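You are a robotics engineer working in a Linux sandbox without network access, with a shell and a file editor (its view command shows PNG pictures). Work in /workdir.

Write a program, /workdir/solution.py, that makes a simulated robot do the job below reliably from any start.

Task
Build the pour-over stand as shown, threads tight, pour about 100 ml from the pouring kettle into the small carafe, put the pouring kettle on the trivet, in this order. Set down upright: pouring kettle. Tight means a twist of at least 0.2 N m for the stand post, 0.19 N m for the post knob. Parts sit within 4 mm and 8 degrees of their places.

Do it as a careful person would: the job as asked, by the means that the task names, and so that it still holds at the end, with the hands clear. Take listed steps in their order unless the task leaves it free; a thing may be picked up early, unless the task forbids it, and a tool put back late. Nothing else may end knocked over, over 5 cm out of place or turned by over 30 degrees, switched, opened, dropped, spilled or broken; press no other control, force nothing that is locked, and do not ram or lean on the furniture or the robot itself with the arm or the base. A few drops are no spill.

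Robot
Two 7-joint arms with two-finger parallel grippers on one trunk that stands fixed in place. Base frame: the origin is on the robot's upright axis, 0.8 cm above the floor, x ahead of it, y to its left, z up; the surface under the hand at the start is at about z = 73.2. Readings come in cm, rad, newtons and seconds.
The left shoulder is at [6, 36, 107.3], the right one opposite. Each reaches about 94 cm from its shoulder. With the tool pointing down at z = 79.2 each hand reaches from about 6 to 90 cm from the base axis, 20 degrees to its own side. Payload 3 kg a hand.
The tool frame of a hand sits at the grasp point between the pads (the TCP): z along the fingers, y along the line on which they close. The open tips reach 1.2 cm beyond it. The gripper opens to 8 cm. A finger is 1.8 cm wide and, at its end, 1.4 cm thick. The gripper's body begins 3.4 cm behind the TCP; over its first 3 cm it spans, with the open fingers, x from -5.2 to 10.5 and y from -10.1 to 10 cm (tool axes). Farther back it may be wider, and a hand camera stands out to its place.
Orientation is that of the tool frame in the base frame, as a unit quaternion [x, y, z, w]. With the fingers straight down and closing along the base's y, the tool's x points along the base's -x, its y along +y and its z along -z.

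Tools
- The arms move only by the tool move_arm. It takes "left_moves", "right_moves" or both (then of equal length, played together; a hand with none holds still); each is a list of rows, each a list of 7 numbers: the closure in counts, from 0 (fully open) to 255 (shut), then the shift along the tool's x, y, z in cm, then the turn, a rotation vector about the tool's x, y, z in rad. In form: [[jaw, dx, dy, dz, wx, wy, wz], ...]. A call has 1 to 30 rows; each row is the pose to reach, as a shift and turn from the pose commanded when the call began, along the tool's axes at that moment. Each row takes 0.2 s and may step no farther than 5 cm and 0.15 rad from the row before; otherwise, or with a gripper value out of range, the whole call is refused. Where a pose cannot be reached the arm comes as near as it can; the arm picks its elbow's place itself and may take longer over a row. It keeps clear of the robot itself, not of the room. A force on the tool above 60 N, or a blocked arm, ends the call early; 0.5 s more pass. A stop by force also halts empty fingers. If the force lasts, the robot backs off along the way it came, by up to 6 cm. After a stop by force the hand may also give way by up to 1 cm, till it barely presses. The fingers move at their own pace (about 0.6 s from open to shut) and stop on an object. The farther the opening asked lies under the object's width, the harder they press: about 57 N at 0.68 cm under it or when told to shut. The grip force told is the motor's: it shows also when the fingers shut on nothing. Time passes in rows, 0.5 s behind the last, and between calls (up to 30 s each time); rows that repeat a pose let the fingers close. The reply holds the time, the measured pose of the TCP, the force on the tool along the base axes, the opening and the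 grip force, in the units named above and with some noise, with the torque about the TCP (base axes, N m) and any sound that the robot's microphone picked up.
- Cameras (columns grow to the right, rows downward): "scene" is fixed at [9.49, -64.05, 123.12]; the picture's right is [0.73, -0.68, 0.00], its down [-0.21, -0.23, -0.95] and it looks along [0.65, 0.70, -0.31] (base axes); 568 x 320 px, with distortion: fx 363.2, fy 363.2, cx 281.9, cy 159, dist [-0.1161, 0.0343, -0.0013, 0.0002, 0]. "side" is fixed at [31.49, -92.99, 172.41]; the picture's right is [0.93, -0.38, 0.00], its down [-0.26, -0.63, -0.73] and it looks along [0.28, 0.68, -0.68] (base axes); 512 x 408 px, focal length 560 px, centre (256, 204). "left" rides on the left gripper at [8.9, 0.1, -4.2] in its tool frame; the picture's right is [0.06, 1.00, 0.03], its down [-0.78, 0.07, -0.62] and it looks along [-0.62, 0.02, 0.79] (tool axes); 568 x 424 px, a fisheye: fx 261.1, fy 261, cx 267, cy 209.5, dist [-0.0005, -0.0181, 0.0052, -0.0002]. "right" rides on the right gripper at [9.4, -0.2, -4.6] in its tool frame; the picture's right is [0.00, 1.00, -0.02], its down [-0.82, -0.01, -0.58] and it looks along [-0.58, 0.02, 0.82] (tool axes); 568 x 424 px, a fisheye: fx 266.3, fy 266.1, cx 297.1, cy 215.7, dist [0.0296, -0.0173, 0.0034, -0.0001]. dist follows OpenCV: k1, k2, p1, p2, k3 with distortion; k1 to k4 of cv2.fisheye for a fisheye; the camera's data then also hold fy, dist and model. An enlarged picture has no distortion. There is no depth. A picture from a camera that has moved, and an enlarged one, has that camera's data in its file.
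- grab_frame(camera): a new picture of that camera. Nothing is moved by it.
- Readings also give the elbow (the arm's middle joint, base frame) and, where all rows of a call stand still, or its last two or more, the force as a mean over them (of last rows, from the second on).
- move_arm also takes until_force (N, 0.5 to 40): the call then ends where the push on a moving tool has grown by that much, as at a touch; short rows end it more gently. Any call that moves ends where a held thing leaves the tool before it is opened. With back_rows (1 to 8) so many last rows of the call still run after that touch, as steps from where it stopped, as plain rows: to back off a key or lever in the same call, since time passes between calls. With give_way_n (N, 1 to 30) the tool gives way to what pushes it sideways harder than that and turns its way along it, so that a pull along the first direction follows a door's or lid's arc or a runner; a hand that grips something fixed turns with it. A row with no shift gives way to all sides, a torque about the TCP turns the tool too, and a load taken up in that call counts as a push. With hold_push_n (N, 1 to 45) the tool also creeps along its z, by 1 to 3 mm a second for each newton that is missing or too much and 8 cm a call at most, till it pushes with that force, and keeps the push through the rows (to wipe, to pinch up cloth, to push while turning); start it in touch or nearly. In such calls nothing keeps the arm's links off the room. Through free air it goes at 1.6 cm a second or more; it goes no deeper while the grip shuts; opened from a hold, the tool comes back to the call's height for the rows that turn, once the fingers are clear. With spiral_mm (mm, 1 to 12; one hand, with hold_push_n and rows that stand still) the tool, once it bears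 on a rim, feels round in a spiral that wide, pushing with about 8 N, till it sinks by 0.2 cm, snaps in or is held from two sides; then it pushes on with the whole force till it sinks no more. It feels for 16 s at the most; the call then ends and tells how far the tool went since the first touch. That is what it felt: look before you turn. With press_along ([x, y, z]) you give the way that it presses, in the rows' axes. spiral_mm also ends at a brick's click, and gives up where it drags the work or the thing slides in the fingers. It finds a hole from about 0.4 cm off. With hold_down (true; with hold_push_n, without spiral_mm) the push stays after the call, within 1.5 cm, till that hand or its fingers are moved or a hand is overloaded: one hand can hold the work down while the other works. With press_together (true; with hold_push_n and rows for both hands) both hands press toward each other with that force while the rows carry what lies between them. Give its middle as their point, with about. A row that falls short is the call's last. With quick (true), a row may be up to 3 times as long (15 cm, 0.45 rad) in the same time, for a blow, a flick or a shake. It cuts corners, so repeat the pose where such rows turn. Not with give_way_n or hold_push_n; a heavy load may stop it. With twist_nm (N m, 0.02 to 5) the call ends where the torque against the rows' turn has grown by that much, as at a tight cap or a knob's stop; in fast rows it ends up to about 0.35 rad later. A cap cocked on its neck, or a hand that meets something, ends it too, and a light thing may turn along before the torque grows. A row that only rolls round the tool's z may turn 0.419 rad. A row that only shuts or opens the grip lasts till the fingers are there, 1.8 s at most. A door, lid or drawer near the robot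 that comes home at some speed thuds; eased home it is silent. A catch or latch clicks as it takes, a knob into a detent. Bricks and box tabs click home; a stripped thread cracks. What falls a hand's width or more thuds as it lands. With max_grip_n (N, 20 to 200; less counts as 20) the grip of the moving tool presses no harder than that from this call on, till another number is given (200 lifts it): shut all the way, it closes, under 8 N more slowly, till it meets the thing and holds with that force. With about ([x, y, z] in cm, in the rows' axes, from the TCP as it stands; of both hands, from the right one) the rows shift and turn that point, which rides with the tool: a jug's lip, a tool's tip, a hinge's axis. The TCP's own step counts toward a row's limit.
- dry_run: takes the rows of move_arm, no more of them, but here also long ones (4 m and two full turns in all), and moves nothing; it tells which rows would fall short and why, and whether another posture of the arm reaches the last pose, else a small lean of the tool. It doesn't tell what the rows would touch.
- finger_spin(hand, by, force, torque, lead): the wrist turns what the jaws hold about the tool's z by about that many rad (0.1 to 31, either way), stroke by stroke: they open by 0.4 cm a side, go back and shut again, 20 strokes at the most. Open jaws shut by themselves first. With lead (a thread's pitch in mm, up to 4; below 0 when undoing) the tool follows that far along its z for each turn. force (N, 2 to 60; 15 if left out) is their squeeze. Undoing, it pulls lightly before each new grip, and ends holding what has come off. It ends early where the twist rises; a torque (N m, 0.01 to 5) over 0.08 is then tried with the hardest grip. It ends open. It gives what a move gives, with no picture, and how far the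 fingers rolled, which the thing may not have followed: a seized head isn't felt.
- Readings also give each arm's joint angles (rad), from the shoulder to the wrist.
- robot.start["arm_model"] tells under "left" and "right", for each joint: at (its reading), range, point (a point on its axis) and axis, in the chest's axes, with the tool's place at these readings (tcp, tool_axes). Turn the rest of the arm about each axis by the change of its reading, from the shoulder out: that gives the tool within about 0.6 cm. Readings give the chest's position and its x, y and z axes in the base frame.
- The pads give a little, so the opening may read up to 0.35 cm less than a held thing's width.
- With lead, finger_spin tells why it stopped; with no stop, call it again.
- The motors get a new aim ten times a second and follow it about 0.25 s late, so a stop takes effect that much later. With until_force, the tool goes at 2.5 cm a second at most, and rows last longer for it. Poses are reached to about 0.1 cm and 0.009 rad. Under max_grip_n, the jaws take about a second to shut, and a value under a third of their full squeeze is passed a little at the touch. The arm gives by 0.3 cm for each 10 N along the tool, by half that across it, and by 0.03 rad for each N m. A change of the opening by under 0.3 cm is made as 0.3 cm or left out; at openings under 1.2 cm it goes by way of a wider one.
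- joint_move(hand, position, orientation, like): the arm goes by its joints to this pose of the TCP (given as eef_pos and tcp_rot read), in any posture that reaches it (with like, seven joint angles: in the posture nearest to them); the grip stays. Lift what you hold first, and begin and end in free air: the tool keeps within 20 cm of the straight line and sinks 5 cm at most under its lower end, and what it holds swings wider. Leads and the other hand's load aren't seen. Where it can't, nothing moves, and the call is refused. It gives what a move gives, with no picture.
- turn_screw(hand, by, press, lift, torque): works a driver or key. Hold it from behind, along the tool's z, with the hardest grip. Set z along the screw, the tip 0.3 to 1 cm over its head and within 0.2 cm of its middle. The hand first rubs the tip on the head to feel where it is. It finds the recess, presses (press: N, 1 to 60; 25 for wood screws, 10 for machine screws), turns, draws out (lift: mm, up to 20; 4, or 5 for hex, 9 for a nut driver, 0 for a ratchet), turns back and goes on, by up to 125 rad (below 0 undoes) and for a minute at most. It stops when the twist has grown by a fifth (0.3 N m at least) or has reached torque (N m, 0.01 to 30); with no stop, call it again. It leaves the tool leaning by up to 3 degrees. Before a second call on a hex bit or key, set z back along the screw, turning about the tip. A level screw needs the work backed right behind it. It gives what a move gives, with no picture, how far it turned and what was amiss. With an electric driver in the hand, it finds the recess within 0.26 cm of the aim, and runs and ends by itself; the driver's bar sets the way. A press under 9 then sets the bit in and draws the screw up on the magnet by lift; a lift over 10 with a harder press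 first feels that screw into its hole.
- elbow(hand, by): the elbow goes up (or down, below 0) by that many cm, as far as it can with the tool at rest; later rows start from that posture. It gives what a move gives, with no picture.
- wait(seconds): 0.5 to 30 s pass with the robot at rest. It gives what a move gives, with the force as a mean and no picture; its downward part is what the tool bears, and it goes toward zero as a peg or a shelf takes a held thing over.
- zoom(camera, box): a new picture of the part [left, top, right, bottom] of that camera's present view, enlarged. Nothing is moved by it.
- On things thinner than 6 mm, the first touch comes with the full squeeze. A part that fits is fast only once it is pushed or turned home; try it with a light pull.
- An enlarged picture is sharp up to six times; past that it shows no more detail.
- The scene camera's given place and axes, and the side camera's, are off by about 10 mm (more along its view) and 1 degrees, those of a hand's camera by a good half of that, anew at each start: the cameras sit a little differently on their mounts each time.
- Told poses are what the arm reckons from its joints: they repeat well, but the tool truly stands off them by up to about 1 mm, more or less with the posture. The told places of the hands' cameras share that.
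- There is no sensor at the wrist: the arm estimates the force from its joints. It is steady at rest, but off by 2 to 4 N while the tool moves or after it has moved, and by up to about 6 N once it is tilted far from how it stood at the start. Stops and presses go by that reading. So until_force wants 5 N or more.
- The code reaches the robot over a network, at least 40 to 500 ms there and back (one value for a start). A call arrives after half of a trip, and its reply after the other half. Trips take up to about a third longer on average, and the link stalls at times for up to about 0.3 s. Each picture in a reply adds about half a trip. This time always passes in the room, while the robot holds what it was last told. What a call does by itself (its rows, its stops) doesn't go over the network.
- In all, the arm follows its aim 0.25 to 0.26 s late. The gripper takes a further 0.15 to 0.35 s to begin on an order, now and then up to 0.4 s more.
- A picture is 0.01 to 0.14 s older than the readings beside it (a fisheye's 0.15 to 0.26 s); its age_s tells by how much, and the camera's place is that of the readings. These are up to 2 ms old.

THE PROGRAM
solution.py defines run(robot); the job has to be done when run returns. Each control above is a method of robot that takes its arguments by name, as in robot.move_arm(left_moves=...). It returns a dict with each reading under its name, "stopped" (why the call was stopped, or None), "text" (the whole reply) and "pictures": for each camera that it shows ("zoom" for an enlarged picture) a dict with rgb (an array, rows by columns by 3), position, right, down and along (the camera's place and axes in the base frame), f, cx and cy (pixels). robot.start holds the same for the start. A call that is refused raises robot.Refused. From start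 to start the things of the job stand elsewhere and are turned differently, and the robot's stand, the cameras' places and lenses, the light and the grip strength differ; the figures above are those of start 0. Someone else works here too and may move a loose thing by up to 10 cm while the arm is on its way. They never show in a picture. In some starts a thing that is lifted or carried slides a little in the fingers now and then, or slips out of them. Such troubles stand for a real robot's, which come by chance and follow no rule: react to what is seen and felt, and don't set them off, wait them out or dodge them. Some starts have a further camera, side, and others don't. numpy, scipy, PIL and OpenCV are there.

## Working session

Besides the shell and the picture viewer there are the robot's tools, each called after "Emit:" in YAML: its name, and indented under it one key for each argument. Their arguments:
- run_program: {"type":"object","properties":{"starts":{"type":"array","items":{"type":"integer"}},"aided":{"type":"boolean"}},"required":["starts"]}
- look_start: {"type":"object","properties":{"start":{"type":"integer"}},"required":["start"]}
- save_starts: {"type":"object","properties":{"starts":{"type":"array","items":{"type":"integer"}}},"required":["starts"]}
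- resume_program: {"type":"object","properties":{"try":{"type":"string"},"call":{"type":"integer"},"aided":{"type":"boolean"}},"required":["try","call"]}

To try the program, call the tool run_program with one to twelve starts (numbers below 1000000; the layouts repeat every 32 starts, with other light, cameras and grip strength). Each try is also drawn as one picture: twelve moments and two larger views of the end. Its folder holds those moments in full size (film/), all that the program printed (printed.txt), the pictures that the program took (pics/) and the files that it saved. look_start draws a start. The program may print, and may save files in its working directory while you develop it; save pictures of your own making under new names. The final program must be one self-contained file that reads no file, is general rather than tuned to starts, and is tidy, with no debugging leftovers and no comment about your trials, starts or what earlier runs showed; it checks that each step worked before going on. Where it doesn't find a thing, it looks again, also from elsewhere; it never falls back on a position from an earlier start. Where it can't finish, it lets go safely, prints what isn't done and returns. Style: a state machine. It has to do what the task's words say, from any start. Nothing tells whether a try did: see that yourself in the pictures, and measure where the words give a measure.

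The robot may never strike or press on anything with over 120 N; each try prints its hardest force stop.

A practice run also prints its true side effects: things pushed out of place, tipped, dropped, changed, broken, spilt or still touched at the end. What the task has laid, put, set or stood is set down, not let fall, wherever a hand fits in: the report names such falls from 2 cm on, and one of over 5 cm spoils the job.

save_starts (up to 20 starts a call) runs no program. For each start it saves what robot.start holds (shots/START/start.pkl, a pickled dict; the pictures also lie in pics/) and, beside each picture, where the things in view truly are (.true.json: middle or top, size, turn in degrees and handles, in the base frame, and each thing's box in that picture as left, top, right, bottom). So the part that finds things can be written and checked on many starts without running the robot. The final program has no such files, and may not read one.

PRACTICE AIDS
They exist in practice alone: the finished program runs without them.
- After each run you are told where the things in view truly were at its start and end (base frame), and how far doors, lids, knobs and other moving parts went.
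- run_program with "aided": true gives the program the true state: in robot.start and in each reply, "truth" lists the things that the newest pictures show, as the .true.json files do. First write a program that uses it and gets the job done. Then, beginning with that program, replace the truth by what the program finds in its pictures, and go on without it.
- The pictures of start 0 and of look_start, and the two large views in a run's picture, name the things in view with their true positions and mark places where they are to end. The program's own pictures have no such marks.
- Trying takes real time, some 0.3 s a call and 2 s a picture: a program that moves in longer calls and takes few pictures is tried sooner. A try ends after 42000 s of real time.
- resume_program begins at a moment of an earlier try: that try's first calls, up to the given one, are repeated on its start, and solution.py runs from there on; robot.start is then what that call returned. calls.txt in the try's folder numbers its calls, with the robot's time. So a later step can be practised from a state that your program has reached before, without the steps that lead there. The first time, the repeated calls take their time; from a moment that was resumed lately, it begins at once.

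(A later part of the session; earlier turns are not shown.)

View /workdir/tmp/a.png

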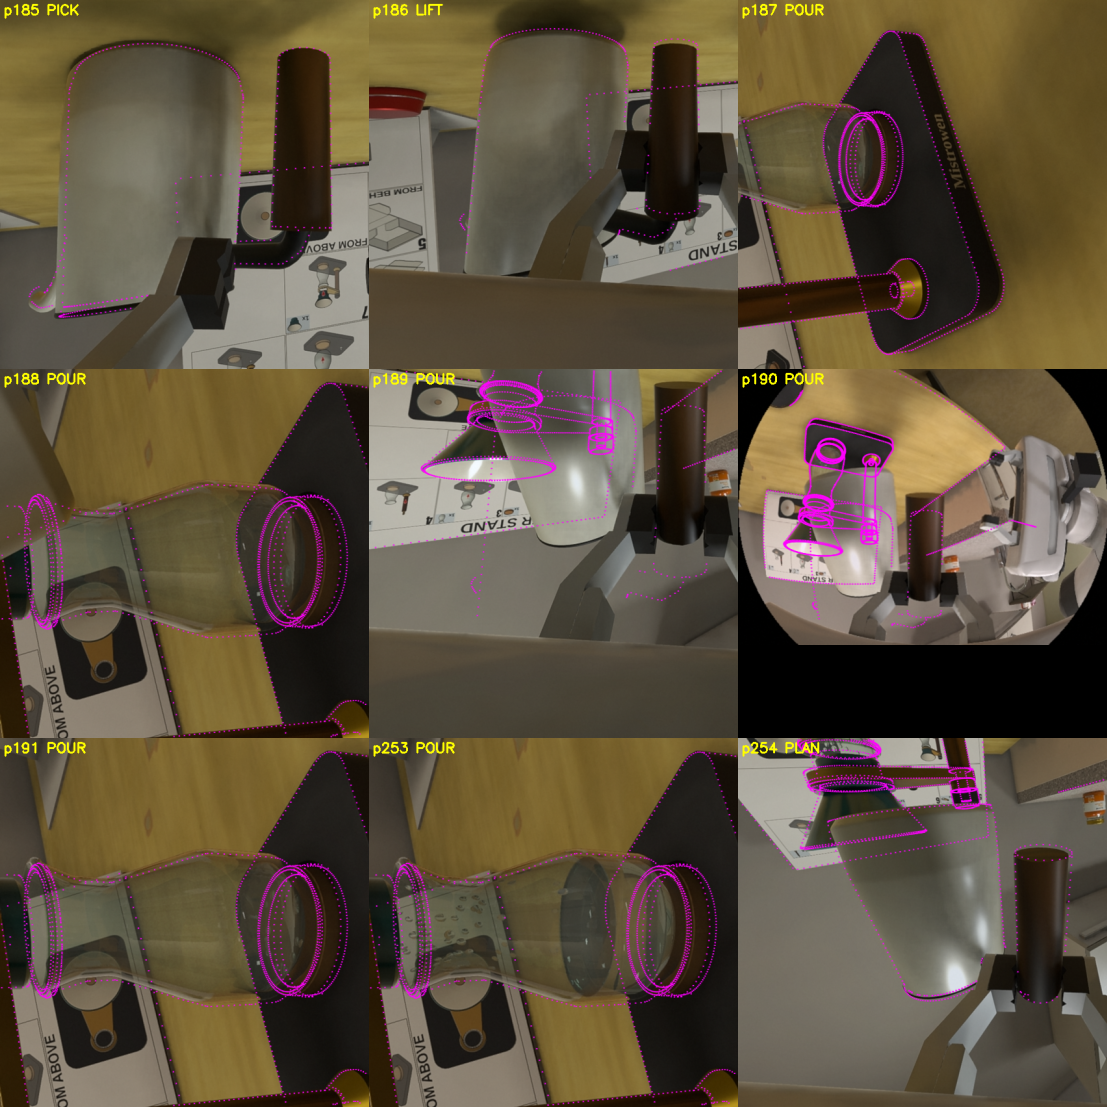

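```bash
cd /workdir && ls src tools runs | tail -80 && wc -l src/*.py
```

```text
bstop.py
build.py
calls.py
cgap.py
chk.py
cnt.py
col1.py
col2.py
ed.py
errstat.py
f1.py
f2.py
far.py
fingcal.py
fingmodel.py
fingmodel2.py
fingmodel3.py
h1.py
holds.py
jump.py
k1.py
k2.py
kgrasp.py
last.py
lay.py
lev1.py
lev2.py
lev3.py
lev4.py
lev5.py
lint.py
mem.py
mont.py
neg.py
off1.py
off2.py
p2.py
p3.py
p4.py
plan1.py
post1.py
post2.py
post3.py
pourgap.py
prof.py
prof2.py
rect.py
rel.py
relt.py
rl.py
room1.py
room2.py
room2b.py
room3.py
scr.py
shot.py
showlog.py
siftba.py
sim.py
simk.py
slid2.py
slides.py
slips.py
sol.py
spir.py
stats.py
studfit.py
surv.py
t1.py
tags.py
top.py
tops.py
twists.py
via.py
vis1.py
vis2.py
vlib.py
why.py
wrap.py
yawt.py
   109 src/a_geometry.py
   131 src/b_shapes.py
   114 src/c_things.py
   366 src/d_vision.py
   213 src/e_kinematics.py
   286 src/f_scene.py
   419 src/g_planner.py
   625 src/h_job.py
    69 src/x_explore.py
    25 src/x_head.py
    69 src/z_dev.py
  2426 total
```

```bash
cd /workdir && cat src/h_job.py
```

```text
from g_planner import *


# ---------------------------------------------------------------- the job

WANTED_ML, ML_PER_RAD, FIRST_TILT = 100.0, 660.0, 0.1
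AROUND = np.r_[np.eye(3), -np.eye(3)]
TIGHT_NM, SNUG_NM = 0.25, 0.38
MOST_TROUBLES, MOST_ERRANDS = 7, 16
STEPS = {"cork pad": "lay the cork pad in the base", "carafe": "stand the carafe on the pad",
         "post": "screw the post onto the base", "brass arm": "put the brass arm on the post",
         "knob": "screw the knob onto the post", "dripper": "set the dripper in the ring",
         "water": "pour 100 ml into the carafe", "kettle": "put the kettle on the trivet"}


State = Enum("State", "CALIBRATE SURVEY SEARCH PLAN PICK PULL SWIVEL LIFT CARRY AIM SEAT SCREW POUR RELEASE CHECK "
                      "RECOVER LET_GO PARK END")


class Job:
    """The state machine. Each state has a method of its name, which does its work and gives the next state."""

    def __init__(self, robot):
        self.robot, self.scene = robot, Scene()
        self.hands = [Hand(robot, "left"), Hand(robot, "right")]
        self.hands[1].other, self.hands[0].other = self.hands
        self.planner = Planner(self.scene, self.hands)
        self.state, self.todo, self.lost = State.CALIBRATE, list(STEPS), []
        self.troubles = self.errands = self.misses = self.doubts = self.screwed = self.vain_searches = 0
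        self.name, self.hand, self.width = self.todo[0], self.hands[0], 8.0
        self.grasp = self.posture = self.stops = self.goal = self.origin = self.taken_at = None
        self.finger_pictures, self.empty, self.tilt, self.poured = [], None, FIRST_TILT, 0.0

    def run(self):
        while self.state is not State.END:
            self.state = self.advance()
        for step in self.todo:
            print("Not done:", STEPS[step])
        if not self.todo:
            print(f"All done; the carafe holds about {self.poured:.0f} ml.")

    def advance(self):
        try:
            return getattr(self, self.state.name.lower())()
        except (Trouble, self.robot.Refused) as trouble:
            print(f"Trouble in {self.state.name}: {trouble}")
            self.troubles += 1
            self.lost += [name for name in getattr(trouble, "lost", ()) if name not in self.lost]
            if self.state in (State.LET_GO, State.PARK):
                return State(self.state.value + 1)
            return State.RECOVER if self.troubles <= MOST_TROUBLES else State.LET_GO

    @property
    def part(self):
        return PARTS.get(self.name, STUD)

    @property
    def opening(self):
        return min(self.width + self.part.play, 8)

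    @property
    def to_go(self):
        """About how far the thread has yet to be turned."""
        return 2 * np.pi * self.part.thread / THREAD_LEAD - self.screwed

    @property
    def helper(self):
        return self.hand.other

    # ------------------------------------------------------------ states

    def calibrate(self):
        """Finds how the cameras sit on the hands, and the base, the table and the leaflet from above."""
        self.finger_pictures, pictures = [], []
        for hand in self.hands:
            if self.troubles:
                hand.glide([pose(6 * heading(2.4 * self.troubles)) @ hand.tool], 0.5)
            own = []
            for opening, sides in ((2, [0]), (8, [-5.3, 5.3])):
                hand.grip(opening)
                hand.stay(2)
                for y in sides:
                    own.append(hand.look(apply(hand.tool, [(1, y - 3.5, -3.6), (1, y + 3.5, -3.6), (1, y, 2.2)])))
            rough_mount(own)
            calibrate(own)
            self.finger_pictures += own
            pictures.append(hand.look())
        self.scene.find_room(pictures, 0.9 - 0.04 * self.troubles)
        self.troubles = 0
        return State.SURVEY

    def survey(self):
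        """Looks at both sides of the base from two places each, and finds every thing of the job."""
        scene, pictures = self.scene, []
        for hand in self.hands:
            left = scene.poses["room"][:3, 1]
            target, eyes = place(scene.poses["base"]) + left * 14 * hand.outward, []
            self.make_way(hand)
            for _ in range(2):
                self.face(hand, target, [48], [58, 72], eyes, scene.poses)
                pictures += [hand.look(apply(pose(target) @ all_round(8), [30, 0, 3])), hand.look(self.outline("base"))]
                eyes.append(pictures[-1].eye)
        scene.poses["base"] = scene.roughly("base", scene.poses["base"] @ all_round(2), pictures[1::2], 0.8)
        for _ in range(2):
            base = max(scene.poses["base"] @ all_round(2),
                       key=lambda at: scene.likeness("base", at, pictures[1::2], ()) or 0)
            scene.poses["base"] = calibrate(self.finger_pictures, scene.shapes["base"], base, pictures[1::2])
        scene.refit_room(pictures[::2])
        self.lost = scene.search(LOOSE, pictures[::2], place(scene.poses["base"]), 44)
        scene.note_clutter(pictures[::2])
        return State.SEARCH

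    def search(self):
        """Looks for the first lost thing from more and more places, and for others that it may have pushed away."""
        scene, pictures = self.scene, []
        if not self.lost:
            return State.PLAN
        name, free = self.lost[0], [hand for hand in self.hands if not hand.held]
        side = (-1) ** ((name in LOOSE[:2]) + self.vain_searches)
        for look in range(6):
            target = place(scene.poses["base"]) + scene.poses["room"][:3, 1] * 18 * side
            if name in scene.poses and look < 4:
                target = apply(scene.poses[name], scene.shapes[name].middle)
            hand = min(free, key=lambda hand: norm(hand.chain.points[0] - target))
            self.make_way(hand)
            hand.grip(8)
            eyes = [picture.eye for picture in pictures]
            self.face(hand, target, [40, 52], [45, 60, 75], eyes, scene.poses)
            pictures.append(hand.look(target + AROUND * norm(place(hand.tool) - target) * (0.55 + 0.03 * look)))
            if look:
                doubted = self.lost + (scene.moved(pictures[-3:]) if look > 1 else [])
                names = [each for each in ["base", *LOOSE] if each in doubted]
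                least = max(1.19 - 0.04 * (look + self.vain_searches), 0.9)
                missing = scene.search(names, pictures[-3:], target, 20 + 5 * look, least)
                self.lost = [each for each in self.lost if each in missing]
            if name not in self.lost:
                self.vain_searches = 0
                return State.SEARCH
        self.vain_searches += 1
        raise Trouble(f"the {name} was not found")

    def plan(self):
        if not self.todo:
            return State.PARK
        if self.hand.held:
            self.measure_hold()
            return State.CARRY
        self.name = "kettle" if self.todo[0] == "water" else self.todo[0]
        may_be_done = not self.part.thread and self.todo[0] != "water" and self.doubts < 2
        if self.name in self.scene.built or (may_be_done and self.scene.is_seated(self.name)):
            return State.CHECK
        self.errands, self.doubts = self.errands + 1, 0
        if self.errands > MOST_ERRANDS:
            raise Trouble(f"moving things about does not bring the {self.name} to its place")
        errand = self.planner.next_errand(self.name, self.todo[0] == "water")
        self.name, self.hand, self.grasp, self.width, self.posture, self.stops = errand[1:]
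        return State.PICK

    def pick(self):
        hand, name, part, scene = self.hand, self.name, self.part, self.scene
        self.make_way(hand)
        hand.grip(self.opening)
        self.travel(hand, [self.posture], back=BACK_OFF)
        self.check_surroundings(hand)
        hand.way_out = hand.tool
        for distances in ([BACK_OFF - 1.5, 3.5], [0.0]):
            self.measure(hand, name)
            tool = scene.poses[name] @ self.grasp
            way = tool @ shift(z=np.negative(distances))
            if hand.follow(way, 0.12, until_force=8) and apart(hand.tool, way[-1])[0] > 0.3:
                raise Trouble(f"the hand met something on its way to the {name}", name)
        if part.thread and scene.is_seated(name):
            return State.SCREW
        if self.width == ASTRIDE:
            return State.SWIVEL
        hand.grip(0, part.grip)
        if self.dropped():
            raise Trouble(f"the fingers missed the {name}", name)
        if name == "base":
            return State.PULL
        astray, self.origin = place(inverse(hand.tool) @ tool), scene.poses.pop(name)
        hand.held, hand.hold = name, shift(y=-astray[1]) @ inverse(hand.tool) @ self.origin
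        return State.LIFT

    def pull(self):
        """Slides the base by its stud to where the arms reach better."""
        hand, poses = self.hand, self.scene.poses
        hold = inverse(hand.tool) @ poses["base"]
        hand.follow([self.stops[0] @ inverse(hold)], 0.06, until_force=15)
        poses["base"] = frame([*place(hand.tool @ hold)[:2], self.scene.table], UP, (hand.tool @ hold)[:3, 0])
        hand.way_out = hand.tool @ shift(z=-BACK_OFF)
        self.measure(hand, "base")
        return State.RELEASE

    def swivel(self):
        """Swings the lying post round between the closing fingers, so that it can be taken."""
        for opening in (5.5, 3.5, 0):
            self.hand.grip(opening, 20)
        self.scene.poses["post"], self.lost = self.stops[0], ["post"]
        return State.RELEASE

    def lift(self):
        """Raises the thing a little, and sets it back for another grasp if it sags in the fingers."""
        hand, name, self.taken_at = self.hand, self.name, self.hand.tool
        hand.way_out = shift(z=2 if name == "kettle" else LIFT) @ hand.tool
        self.withdraw(hand)
        if self.measure_hold() > (0.2 if self.part.round else 0.07) and (name == "kettle" or self.troubles < 3):
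            self.set_back()
            raise Trouble(f"the {name} sags in the fingers")
        return State.CARRY

    def carry(self):
        hand, name, pour = self.hand, self.name, self.todo[0] == "water" and self.stops is None
        self.make_way(hand)
        goals = self.planner.goals(name, pour) if self.stops is None else self.stops
        grasp = inverse(hand.hold)
        if name == "kettle":
            at = self.pose_of(name)
            cost, _, goal, way = self.planner.level_ways(hand, hand.q[None], at[None], grasp[None], goals, pour)
            if not np.isfinite(cost):
                if apart(hand.tool, self.taken_at)[0] < LIFT:
                    self.set_back()
                raise Trouble("no way was found to carry the kettle")
            hand.glide(way, 0.4)
            self.goal = goals[goal]
        else:
            cost, postures = self.planner.handle(hand, name, goals, grasp[None], self.stops is None, leeway=0.45)
            tool = self.travel(hand, self.planner.ranked(hand, cost, postures),
                               up=rise_over(name) if self.stops is None else LIFT)
            self.goal = goals[np.argmin(np.sum(apart(goals, tool @ hand.hold), 0))]
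        return State.POUR if pour else State.AIM

    def aim(self):
        """Brings the held thing to just over its place, by sight."""
        hand, name, part, scene = self.hand, self.name, self.part, self.scene
        if self.measure_hold() > 0.12:
            raise Trouble(f"the {name} has turned in the fingers")
        self.check_surroundings(hand)
        if self.stops is None:
            marks = {"trivet": ["trivet"], "post": ["base", "post"], "brass arm": ["base", "brass arm"]}
            on_parent = inverse(scene.poses[part.parent]) @ self.goal
            self.measure(hand, *marks.get(part.parent, ["base"]))
            self.goal = scene.poses[part.parent] @ on_parent
        if name == "post":
            self.goal = pose(heading(2.4 * self.misses) * 0.11 * np.sqrt(self.misses)) @ self.goal
        hand.way_out = hand.tool
        for height in (1.3, 1.1, 0.9):
            hand.glide([shift(z=part.entry + height) @ self.goal @ inverse(hand.hold)], 0.1)
            if self.measure_hold() > 0.12:
                raise Trouble(f"the {name} has turned in the fingers")
            dev("aim", miss=self.off_goal()[:2])  # DEV
            if norm(self.off_goal()[:2]) < (0.06 if self.stops is None and name != "kettle" else 0.25):
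                break
        return State.SEAT

    def seat(self):
        """Lowers the held thing till it bears, and feels for the hole if it stays high."""
        hand, name, part = self.hand, self.name, self.part
        into_hole, halfway = self.stops is None and name != "kettle", min(0.45 * part.entry, 0.5)
        for _ in range(1 if into_hole else 2):
            if self.off_goal()[2] > 0.35:
                hand.follow([shift(z=-0.7 - self.off_goal()[2]) @ hand.tool], 0.035, until_force=6)
        if self.dropped() or abs(self.off_goal()[2]) > halfway:
            self.measure_hold()
        high = self.off_goal()[2]
        dev("seat", high=high)  # DEV
        if into_hole and high > max(halfway, 0.15):
            felt = hand.press_down(8, 3, spiral_mm=4)
            # the feeling has tilted or dragged the stand
            if part.thread and norm(aside := self.off_goal() * [1, 1, 0]) > 0.5:
                hand.follow([pose(-aside) @ hand.tool], 0.035)
            high = self.off_goal()[2] - 0.15 * ("sank" in (felt or ""))
            dev("spiral", high=high, found=felt)  # DEV
        highest = halfway + (0.1 if part.thread else 0.15 + 0.1 * self.misses) if into_hole else 1.2
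        if self.dropped() or not -0.6 < high < highest:
            self.misses += into_hole
            if into_hole and part.thread:
                hand.follow([hand.tool @ turn(z=-0.5)], 0.5)  # frees a thread that may have caught
            raise Trouble(f"the {name} did not come to rest in its place")
        if into_hole and name == "dripper":
            self.centre_ring()
        self.scene.poses[name], self.screwed = self.goal, 0.0
        return State.SCREW if into_hole and part.thread else State.RELEASE

    def screw(self):
        """Screws the post or the knob tight. For the knob, the other hand bars the brass arm from turning along."""
        hand, helper, name, scene = self.hand, self.helper, self.name, self.scene
        spot = place(self.pose_of(name)) + UP * self.part.grasps[0, 2, 3]
        on_axis = frame(spot, -UP, hand.tool[:3, 0])
        hand.held, hand.way_out, self.lost = None, on_axis @ shift(z=-BACK_OFF), ["base", name]
        far, angle = apart(hand.tool, on_axis)
        dev("axis", far=far, angle=angle)  # DEV
        if far > 0.2 or angle > 0.035:
            hand.grip(self.opening)
            for height in (1.0, 0.0):
                hand.glide([shift(z=height) @ on_axis], 0.1)
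        self.measure(hand, "base")
        if name == "knob":
            helper.grip(0, 20)
            tool = self.travel(helper, self.planner.ranked(helper, *self.planner.backstops(helper)), back=BACK_OFF)
< truncated lines 301-355 >
... # DEV
        if name == "knob": dev("armyaw", rot=np.degrees(rotvec(inverse(scene.seat("brass arm")) @ fit(scene.shapes["brass arm"], scene.seat("brass arm"), [picture], (0.3, 0.3, 0.05, 0.01, 0.01, 0.2), self.covers("brass arm")))))  # DEV
        if not self.part.thread and (likeness < 0.8 or not scene.is_seated(name)):
            scene.built, self.doubts = [other for other in scene.built if other != name], self.doubts + 1
            raise Trouble(f"the {name} is not in its place", name)
        scene.add_to_stand(name)
        return self.step_done()

    def pour(self):
        """Tips the kettle bit by bit over the dripper while the other hand's camera watches the level in the carafe."""
        hand, helper, scene = self.hand, self.helper, self.scene
        helper.grip(8)
        self.travel(helper, self.planner.ranked(helper, *self.planner.level_views(helper, yaw_of(self.goal))))
        base = scene.poses["base"]
        self.measure(helper, "base")
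        view, carafe = self.outline("cork pad", "carafe"), scene.poses["carafe"]
        if apart(base, scene.poses["base"])[0] < 1:
            scene.move("base", base)  # so low a view tells the distance too poorly to aim the spout by
        self.empty = self.empty or (helper.look(view), carafe)
        hand.way_out, step, looks = hand.tool, 0.0, 0
        while looks or self.poured < WANTED_ML - 4:
            if not looks:
                self.tilt, expected = self.tilt + step, self.poured + step * ML_PER_RAD
            if self.tilt > MOST_TILT + 0.1:
                raise Trouble("the kettle gives too little water")
            self.measure_hold(0.3)
            self.tip(self.tilt, 0.01 * bool(looks))
            hand.stay(10)
            wet, volumes, merit = water_levels((helper.look(view), carafe), self.empty)
            merit *= (volumes > 12) * (0.4 + 0.6 * ramp(abs(volumes - expected), 60, 25))
            self.poured = volumes[merit.argmax()] if merit.max() > 0.2 else expected * wet
            dev("pour", tilt=np.degrees(self.tilt), poured=self.poured, ml=volumes[merit.argmax()], wet=wet, merit=merit.max())  # DEV
            # the water runs on for a while after each step
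            looks = (looks + 1) % 4 if 0 < self.poured < WANTED_ML + 18 else 0
            step = np.clip(0.85 * (WANTED_ML + 1 - self.poured) / ML_PER_RAD, 0.007, 0.04)
        self.tip(0.0)
        hand.way_out = None
        return self.step_done()

    def recover(self):
        """Gets both hands into free air, and notes a thing that has left the fingers."""
        hand, scene = self.hand, self.scene
        if not scene.poses:
            return State.CALIBRATE
        if hand.held and self.dropped():
            hand.stay(4)
            if hand.gap > 0.6:  # it has slid till the fingers caught another part of it
                hand.hold = inverse(hand.tool) @ shift(z=-2) @ hand.tool @ hand.hold
                self.put_down()
            at = self.pose_of(hand.held)
            fall = apply(at, scene.shapes[hand.held].hull)[:, 2].min() - scene.table
            scene.poses[hand.held] = shift(z=-fall) @ at
            self.lost, hand.held = list(dict.fromkeys([hand.held, *self.lost])), None
            if fall < BACK_OFF and hand.way_out is None:
                hand.way_out = hand.tool @ shift(z=2 - BACK_OFF)
        if not hand.held:
            hand.grip(self.opening)
        elif self.troubles % 3 == 0:
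            self.stops = self.resting_places()
        if self.posture is not None and self.troubles > bool(self.lost) + 2 * bool(hand.held):
            self.planner.shunned.append((hand, self.posture))
        for each in (self.helper, hand):
            self.withdraw(each)
        hemmed_in = hand.tool[2, 3] < scene.table + 20 and self.planner.hand_room(hand.tool[None], hand.gap)[0] < 1
        if hemmed_in and self.troubles > 1:
            hand.follow([shift(z=6) @ hand.tool], 0.1, until_force=8)
        return State.SEARCH if len(scene.poses) > 3 else State.SURVEY

    def let_go(self):
        """Gives up, and puts a held thing down."""
        self.recover()
        if self.hand.held:
            self.put_down()
            self.scene.poses[self.name] = self.pose_of(self.name)
            self.release()
        return State.PARK

    def park(self):
        for hand in (self.hand, self.helper) if self.scene.poses else ():
            self.make_way(hand)
        return State.END

    # ------------------------------------------------------------ what the states share

    def step_done(self):
        self.todo.pop(0)
        self.troubles = self.errands = self.misses = self.doubts = self.screwed = 0
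        self.planner.shunned, self.stops = [], None
        return State.PLAN

    def resting_places(self):
        """Where the held thing may be put down: on the bare table, or where it lay."""
        places = self.scene.free_places(self.hand.held).reshape(-1, 4, 4)
        lay_loose = self.origin[2, 3] < self.scene.table + 0.5 or abs(self.origin[2, 2]) < 0.5
        return np.concatenate([places, [self.origin]]) if lay_loose or not len(places) else places

    def set_back(self):
        """Lowers what has just been lifted to where it stood, so that it can be taken in another way."""
        hand, name = self.hand, self.name
        hand.follow([self.taken_at], 0.1, until_force=14)
        self.scene.poses[name], hand.held, hand.way_out = self.origin, None, self.taken_at @ shift(z=-BACK_OFF)
        self.planner.shunned.append((hand, self.posture))
        self.lost.append(name)

    def put_down(self):
        """Lowers the held thing till it bears: where it was taken, on a free place, or else on what is under it."""
        hand, self.stops = self.hand, self.resting_places()
        if norm((place(self.pose_of(hand.held)) - place(self.origin))[:2]) > 1:
            with suppress(Trouble, self.robot.Refused):
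                self.withdraw(hand)
                self.carry()
        hand.follow([shift(z=self.scene.table - 4 - self.pose_of(hand.held)[2, 3]) @ hand.tool], 0.05, until_force=6)
        hand.way_out = hand.tool @ shift(z=-BACK_OFF)

    def travel(self, hand, postures, back=0.0, up=0.0):
        """Takes the hand to the first of the postures to which there is a free way, but that far back and up.
        Gives the tool's pose in that posture."""
        for posture in postures:
            tool = hand.chain.tool_at(posture)
            route = self.planner.route(hand, hand.chain.led(posture, shift(z=up) @ tool @ shift(z=-back)))
            if route is not None:
                for start, goal in zip(route, route[1:]):
                    hand.swing(start, goal)
                hand.stay(1)
                return tool
        raise Trouble(f"no free way was found for the {hand.side} arm")

    def face(self, hand, *view):
        self.travel(hand, self.planner.ranked(hand, *self.planner.viewpoints(hand, *view)))

    def withdraw(self, hand):
        if hand.way_out is not None:
            way_out, hand.way_out = hand.way_out, None
            hand.glide([way_out if hand.held else frame(place(way_out), way_out[:3, 2], hand.tool[:3, 0])], 0.2)

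    def make_way(self, hand):
        """Parks the other arm at its side, unless it holds something."""
        other = hand.other
        posture = np.array([0.55 * other.outward * other.chain.axes[0, 2], -0.5, 0, 1.8, 0, 1.7,
                            np.clip(other.q[6], -2, 0.5)])
        if not other.held and abs(other.q - posture).max() > 0.25:
            self.travel(other, [posture])

    def stroke(self, length, torque, push, yaw):
        """Turns what the fingers hold clockwise, with a push that keeps the base at its yaw.
        It is tight if it withstands the torque four times running, or if it drags the pressed base round,
        which takes more than a tight twist. That is judged only with the base in sight."""
        hand, scene = self.hand, self.scene
        for angle, step, twist in [(length, min(length / 7, 0.16), min(torque, 0.32)),
                                   (0.2, 0.03, torque), (0.13, 0.02, torque), (0.13, 0.02, torque)]:
            wound = hand.wound()
            withstood = "torque" in (hand.roll(angle, step, hold_push_n=push, twist_nm=twist) or "")
            self.screwed += max(hand.wound() - wound, 0)
            if self.over_brass_arm():
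                return False
            self.measure(hand, "base")
            telling = self.to_go < STROKE and (withstood or angle < 0.3)
            dragged = wrap(yaw - yaw_of(scene.poses["base"])) > (0.06 if telling else 0.14)
            dev("twist", withstood=withstood, drag=np.degrees(wrap(yaw - yaw_of(scene.poses["base"]))), to_go=self.to_go)  # DEV
            if dragged or not withstood:
                return dragged
        return True

    def over_brass_arm(self):
        """Whether the brass arm is between the base and the camera of the hand that turns the knob."""
        return self.name == "knob" and abs(wrap(yaw_of(self.hand.tool) - yaw_of(self.scene.poses["base"]))) < 0.55

    def square_arm(self):
        """Brings the ring to right over the carafe: onward by the tight knob, or back by the other hand's nudge."""
        scene, covers, seat = self.scene, self.covers("brass arm"), self.scene.seat("brass arm")
        freedom = (0.15, 0.15, 0.1, 0.005, 0.01, 0.1)
        for _ in range(3):
            pictures = [hand.look(self.outline("brass arm")) for hand in self.hands]
            poses = [fit(scene.shapes["brass arm"], at, pictures, freedom, covers, at, (0.4, 0.2, 0.1))
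                     for at in seat @ turn(z=np.arange(-0.12, 0.05, 0.04))]
            merit = [scene.likeness("brass arm", at, pictures, covers) or 0 for at in poses]
            yaw = yaw_of(inverse(seat) @ poses[np.argmax(merit)])
            dev("square", yaw=np.degrees(yaw), like=max(merit))  # DEV
            if abs(yaw) < 0.015 or max(merit) < 0.7:
                return
            if yaw > 0:
                self.hand.roll(yaw + 0.01, 0.01)
            else:
                nudge = seat @ turn(z=min(-yaw, 0.06)) @ inverse(seat)
                self.helper.follow([nudge @ self.helper.tool], 0.05, until_force=12)

    def centre_ring(self):
        """Draws the ring back over the carafe by the dripper in it, if it has been pushed the loosening way."""
        base = self.scene.poses["base"]
        aside = (inverse(base) @ self.pose_of("dripper"))[1, 3]
        dev("ring", aside=aside)  # DEV
        if aside > 0.25:
            self.hand.follow([pose(-aside * base[:3, 1]) @ self.hand.tool], 0.035, until_force=8)

    def tip(self, tilt, leeway=0.0):
        """Turns the kettle about the tip of its spout to this tilt, unless it is within the leeway of it."""
        hand = self.hand
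        now = -np.arcsin((hand.tool @ hand.hold)[2, 0])
        if abs(tilt - now) > leeway:
            tilts = np.linspace(now, tilt, int(abs(tilt - now) / 0.1) + 2)[1:]
            hand.glide([self.planner.pouring(yaw_of(self.goal), each) @ inverse(hand.hold) for each in tilts], 0.2)

    def pose_of(self, name):
        return self.hand.tool @ self.hand.hold if name == self.hand.held else self.scene.poses[name]

    def outline(self, *names):
        """Points round these things, for a picture to take in."""
        points = np.concatenate([apply(self.pose_of(name), self.scene.shapes[name].hull) for name in names])
        return (points + 1.2 * AROUND[:, None]).reshape(-1, 3)

    def covers(self, name):
        """What may hide a thing."""
        held = self.hand.held
        load = [] if held in (None, name) else [(self.scene.shapes[held], self.pose_of(held))]
        return self.scene.solids(name) + load

    def measure(self, hand, *names, picture=None):
        """Sets the poses of resting things by a picture from close by."""
        scene, picture = self.scene, picture or hand.look(self.outline(*names))
        for name in names:
            covers, hull = self.covers(name), apply(scene.poses[name], scene.shapes[name].hull)
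            if name == "base" and in_sight(picture, hull, covers).mean() < 0.2:
                continue
            poses = [scene.refit(name, scene.poses[name], [picture], covers, wide + (0.8, 0.4, 0.2, 0.12))
                     for wide in ((), (2, 1.2))]
            near, far = (scene.likeness(name, at, [picture], covers) for at in poses)
            if near is not None:
                at, likeness = (poses[1], far) if far and far > max(near + 0.08, 1) else (poses[0], near)
                dev("measure", name=name, at=at, by=place(at) - place(scene.poses[name]), like=likeness, wide=likeness != near or None)  # DEV
                if likeness < (0.9 if name in ("base", "post", "brass arm") else 0.7) - 0.04 * self.troubles:
                    raise Trouble(f"the {name} is not where it was", "base" if name in scene.built else name)
                scene.move(name, at)

    def check_surroundings(self, hand):
        """Makes sure that the loose things in view of either hand still stand where they were seen."""
        load = [(self.scene.shapes[hand.held], self.pose_of(hand.held))] if hand.held else []
        for each in (hand, hand.other)[:max(3 - self.troubles, 0)]:
            doubted = self.scene.moved([each.look()], load)
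            if moved := [name for name in doubted if name in self.scene.moved([each.look(self.outline(name))], load)]:
                raise Trouble(f"the {moved[0]} has been moved", *moved)

    def dropped(self):
        return abs(self.hand.gap - self.width) > 0.35

    def off_goal(self):
        return place(self.hand.tool @ self.hand.hold) - place(self.goal)

    def measure_hold(self, leeway=0.0):
        """Sees how the thing sits in the fingers and notes a change beyond the leeway. Gives how far it has turned."""
        hand, name, scene = self.hand, self.name, self.scene
        if self.dropped():
            raise Trouble(f"the {name} has left the fingers")
        picture = hand.look(self.outline(name))
        fits = [scene.refit_held(name, hand.hold, picture)]
        while fits[-1][0] < 1.15 and len(fits) < 4:
            fits.append(scene.refit_held(name, fits[-1][1], picture))
        if fits[0][0] < 1.0:
            fits.append(scene.refit_held(name, hand.hold, hand.look(), True))
        likeness, hold = next(each for each in fits if each[0] > max(other[0] for other in fits) - 0.05)
        change = hold @ inverse(hand.hold)  # DEV
        dev("hold", name=name, at=hand.tool @ hold, by=place(change), rot=np.degrees(rotvec(change)), like=likeness)  # DEV
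        if likeness < 0.7 - 0.1 * self.troubles:
            raise Trouble(f"the {name} is not seen in the fingers")
        angle, hull = apart(hand.hold, hold)[1], scene.shapes[name].hull
        if norm(apply(hold, hull) - apply(hand.hold, hull)).max() > leeway:
            hand.hold = hold
        return angle


def run(robot):
    Job(robot).run()
```

```bash
cd /workdir && sed -n 299,357p src/h_job.py
```

```text
            helper.grip(0, 20)
            tool = self.travel(helper, self.planner.ranked(helper, *self.planner.backstops(helper)), back=BACK_OFF)
            helper.way_out, on_base = helper.tool, inverse(scene.poses["base"]) @ tool
        vain, tight, yaw = 0, False, yaw_of(scene.poses["base"])
        while not tight:
            if vain > 8:
                raise Trouble(f"the {name} does not get tight")
            if name == "knob" and apart(helper.tool, scene.poses["base"] @ on_base)[0] > 0.12:
                helper.glide([scene.poses["base"] @ on_base], 0.12)
            hand.grip(0)
            if self.dropped():
                raise Trouble(f"the fingers missed the {name}")
            torque, push = np.interp(vain, [2, 6], [SNUG_NM, TIGHT_NM]), np.interp(vain, [2, 6], [16, 8])
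            to_go, top = self.to_go, hand.tool[2, 3]
            # a tight post may take the base along
            most = max(to_go - 2.1, 0.22) if name == "post" and to_go > 0.3 else STROKE
            yaw = yaw_of(scene.poses["base"]) if to_go > 2 else yaw
            tight = self.stroke(np.clip(STROKE - hand.wound(), 0.1, min(most, STROKE)), torque, push, yaw)
            turned = to_go - self.to_go
            dev("stroke", turned=turned, dz=top - hand.tool[2, 3], off=place(hand.tool) - spot, force=hand.reading("force"), gap=hand.gap)  # DEV
            vain = vain + (most > 1.2) if turned < 1.2 or self.to_go < -2 * STROKE else 0
            spot[2] -= np.clip(top - hand.tool[2, 3], 0, turned * THREAD_LEAD / (2 * np.pi))
            if norm((axis := place(scene.seat(name))[:2]) - spot[:2]) > 0.35:
                spot[:2] = axis
            if tight and name == "knob":
                self.square_arm()
            hand.grip(self.width + 2)
            regrip = 1.2 if self.over_brass_arm() and hand.wound() < 2.1 else -hand.wound()
            hand.roll(0 if tight else regrip, 0.4, 0.08 * push)  # the push has left the arm's aim below the hand
            hand.glide([frame(spot, -UP, hand.tool[:3, 0])], 0.2)
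        dev("screw", to_go=self.to_go, vain=vain)  # DEV
        self.lost = []
        return State.RELEASE

    def release(self):
        hand = self.hand
        hand.grip(self.opening)
        hand.held, hand.way_out = None, hand.tool @ shift(z=-BACK_OFF)
        if self.stops is None:
            self.scene.add_to_stand(self.name)
        self.withdraw(self.helper)
        self.withdraw(hand)
        return State.CHECK if self.stops is None else State.SEARCH

    def check(self):
        """Sees that the thing sits in its place."""
        scene, name, hand = self.scene, self.name, self.hand
        if self.troubles:
            middle = apply(scene.poses[name], scene.shapes[name].middle)
            self.face(hand, middle, [28, 36], [45, 60], (), scene.built + [name])
        picture, covers = hand.look(self.outline(name, self.part.parent)), self.covers(name)
        self.measure(hand, "trivet" if name == "kettle" else "base", picture=picture)
        freedom = {"brass arm": (0.1, 0.1, 0.03, 0.05, 0.05, 0.2), "carafe": (1, 1, 0.2, 0.1, 0.1, 0),
                   "kettle": (1, 1, 0.05, 0.01, 0.01, 0.2)}.get(name, (1, 1, 0.05, 0.01, 0.01, 0))
        at = fit(scene.shapes[name], scene.poses[name], [picture], freedom, covers, scene.poses[name])
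        scene.poses[name], likeness = at, scene.likeness(name, at, [picture], covers) or 0
        dev("check", name=name, at=at, off=place(at) - place(scene.seat(name)), rot=np.degrees(rotvec(inverse(scene.seat(name)) @ at)), like=likeness)  # DEV
        if name == "knob": dev("armyaw", rot=np.degrees(rotvec(inverse(scene.seat("brass arm")) @ fit(scene.shapes["brass arm"], scene.seat("brass arm"), [picture], (0.3, 0.3, 0.05, 0.01, 0.01, 0.2), self.covers("brass arm")))))  # DEV
        if not self.part.thread and (likeness < 0.8 or not scene.is_seated(name)):
```

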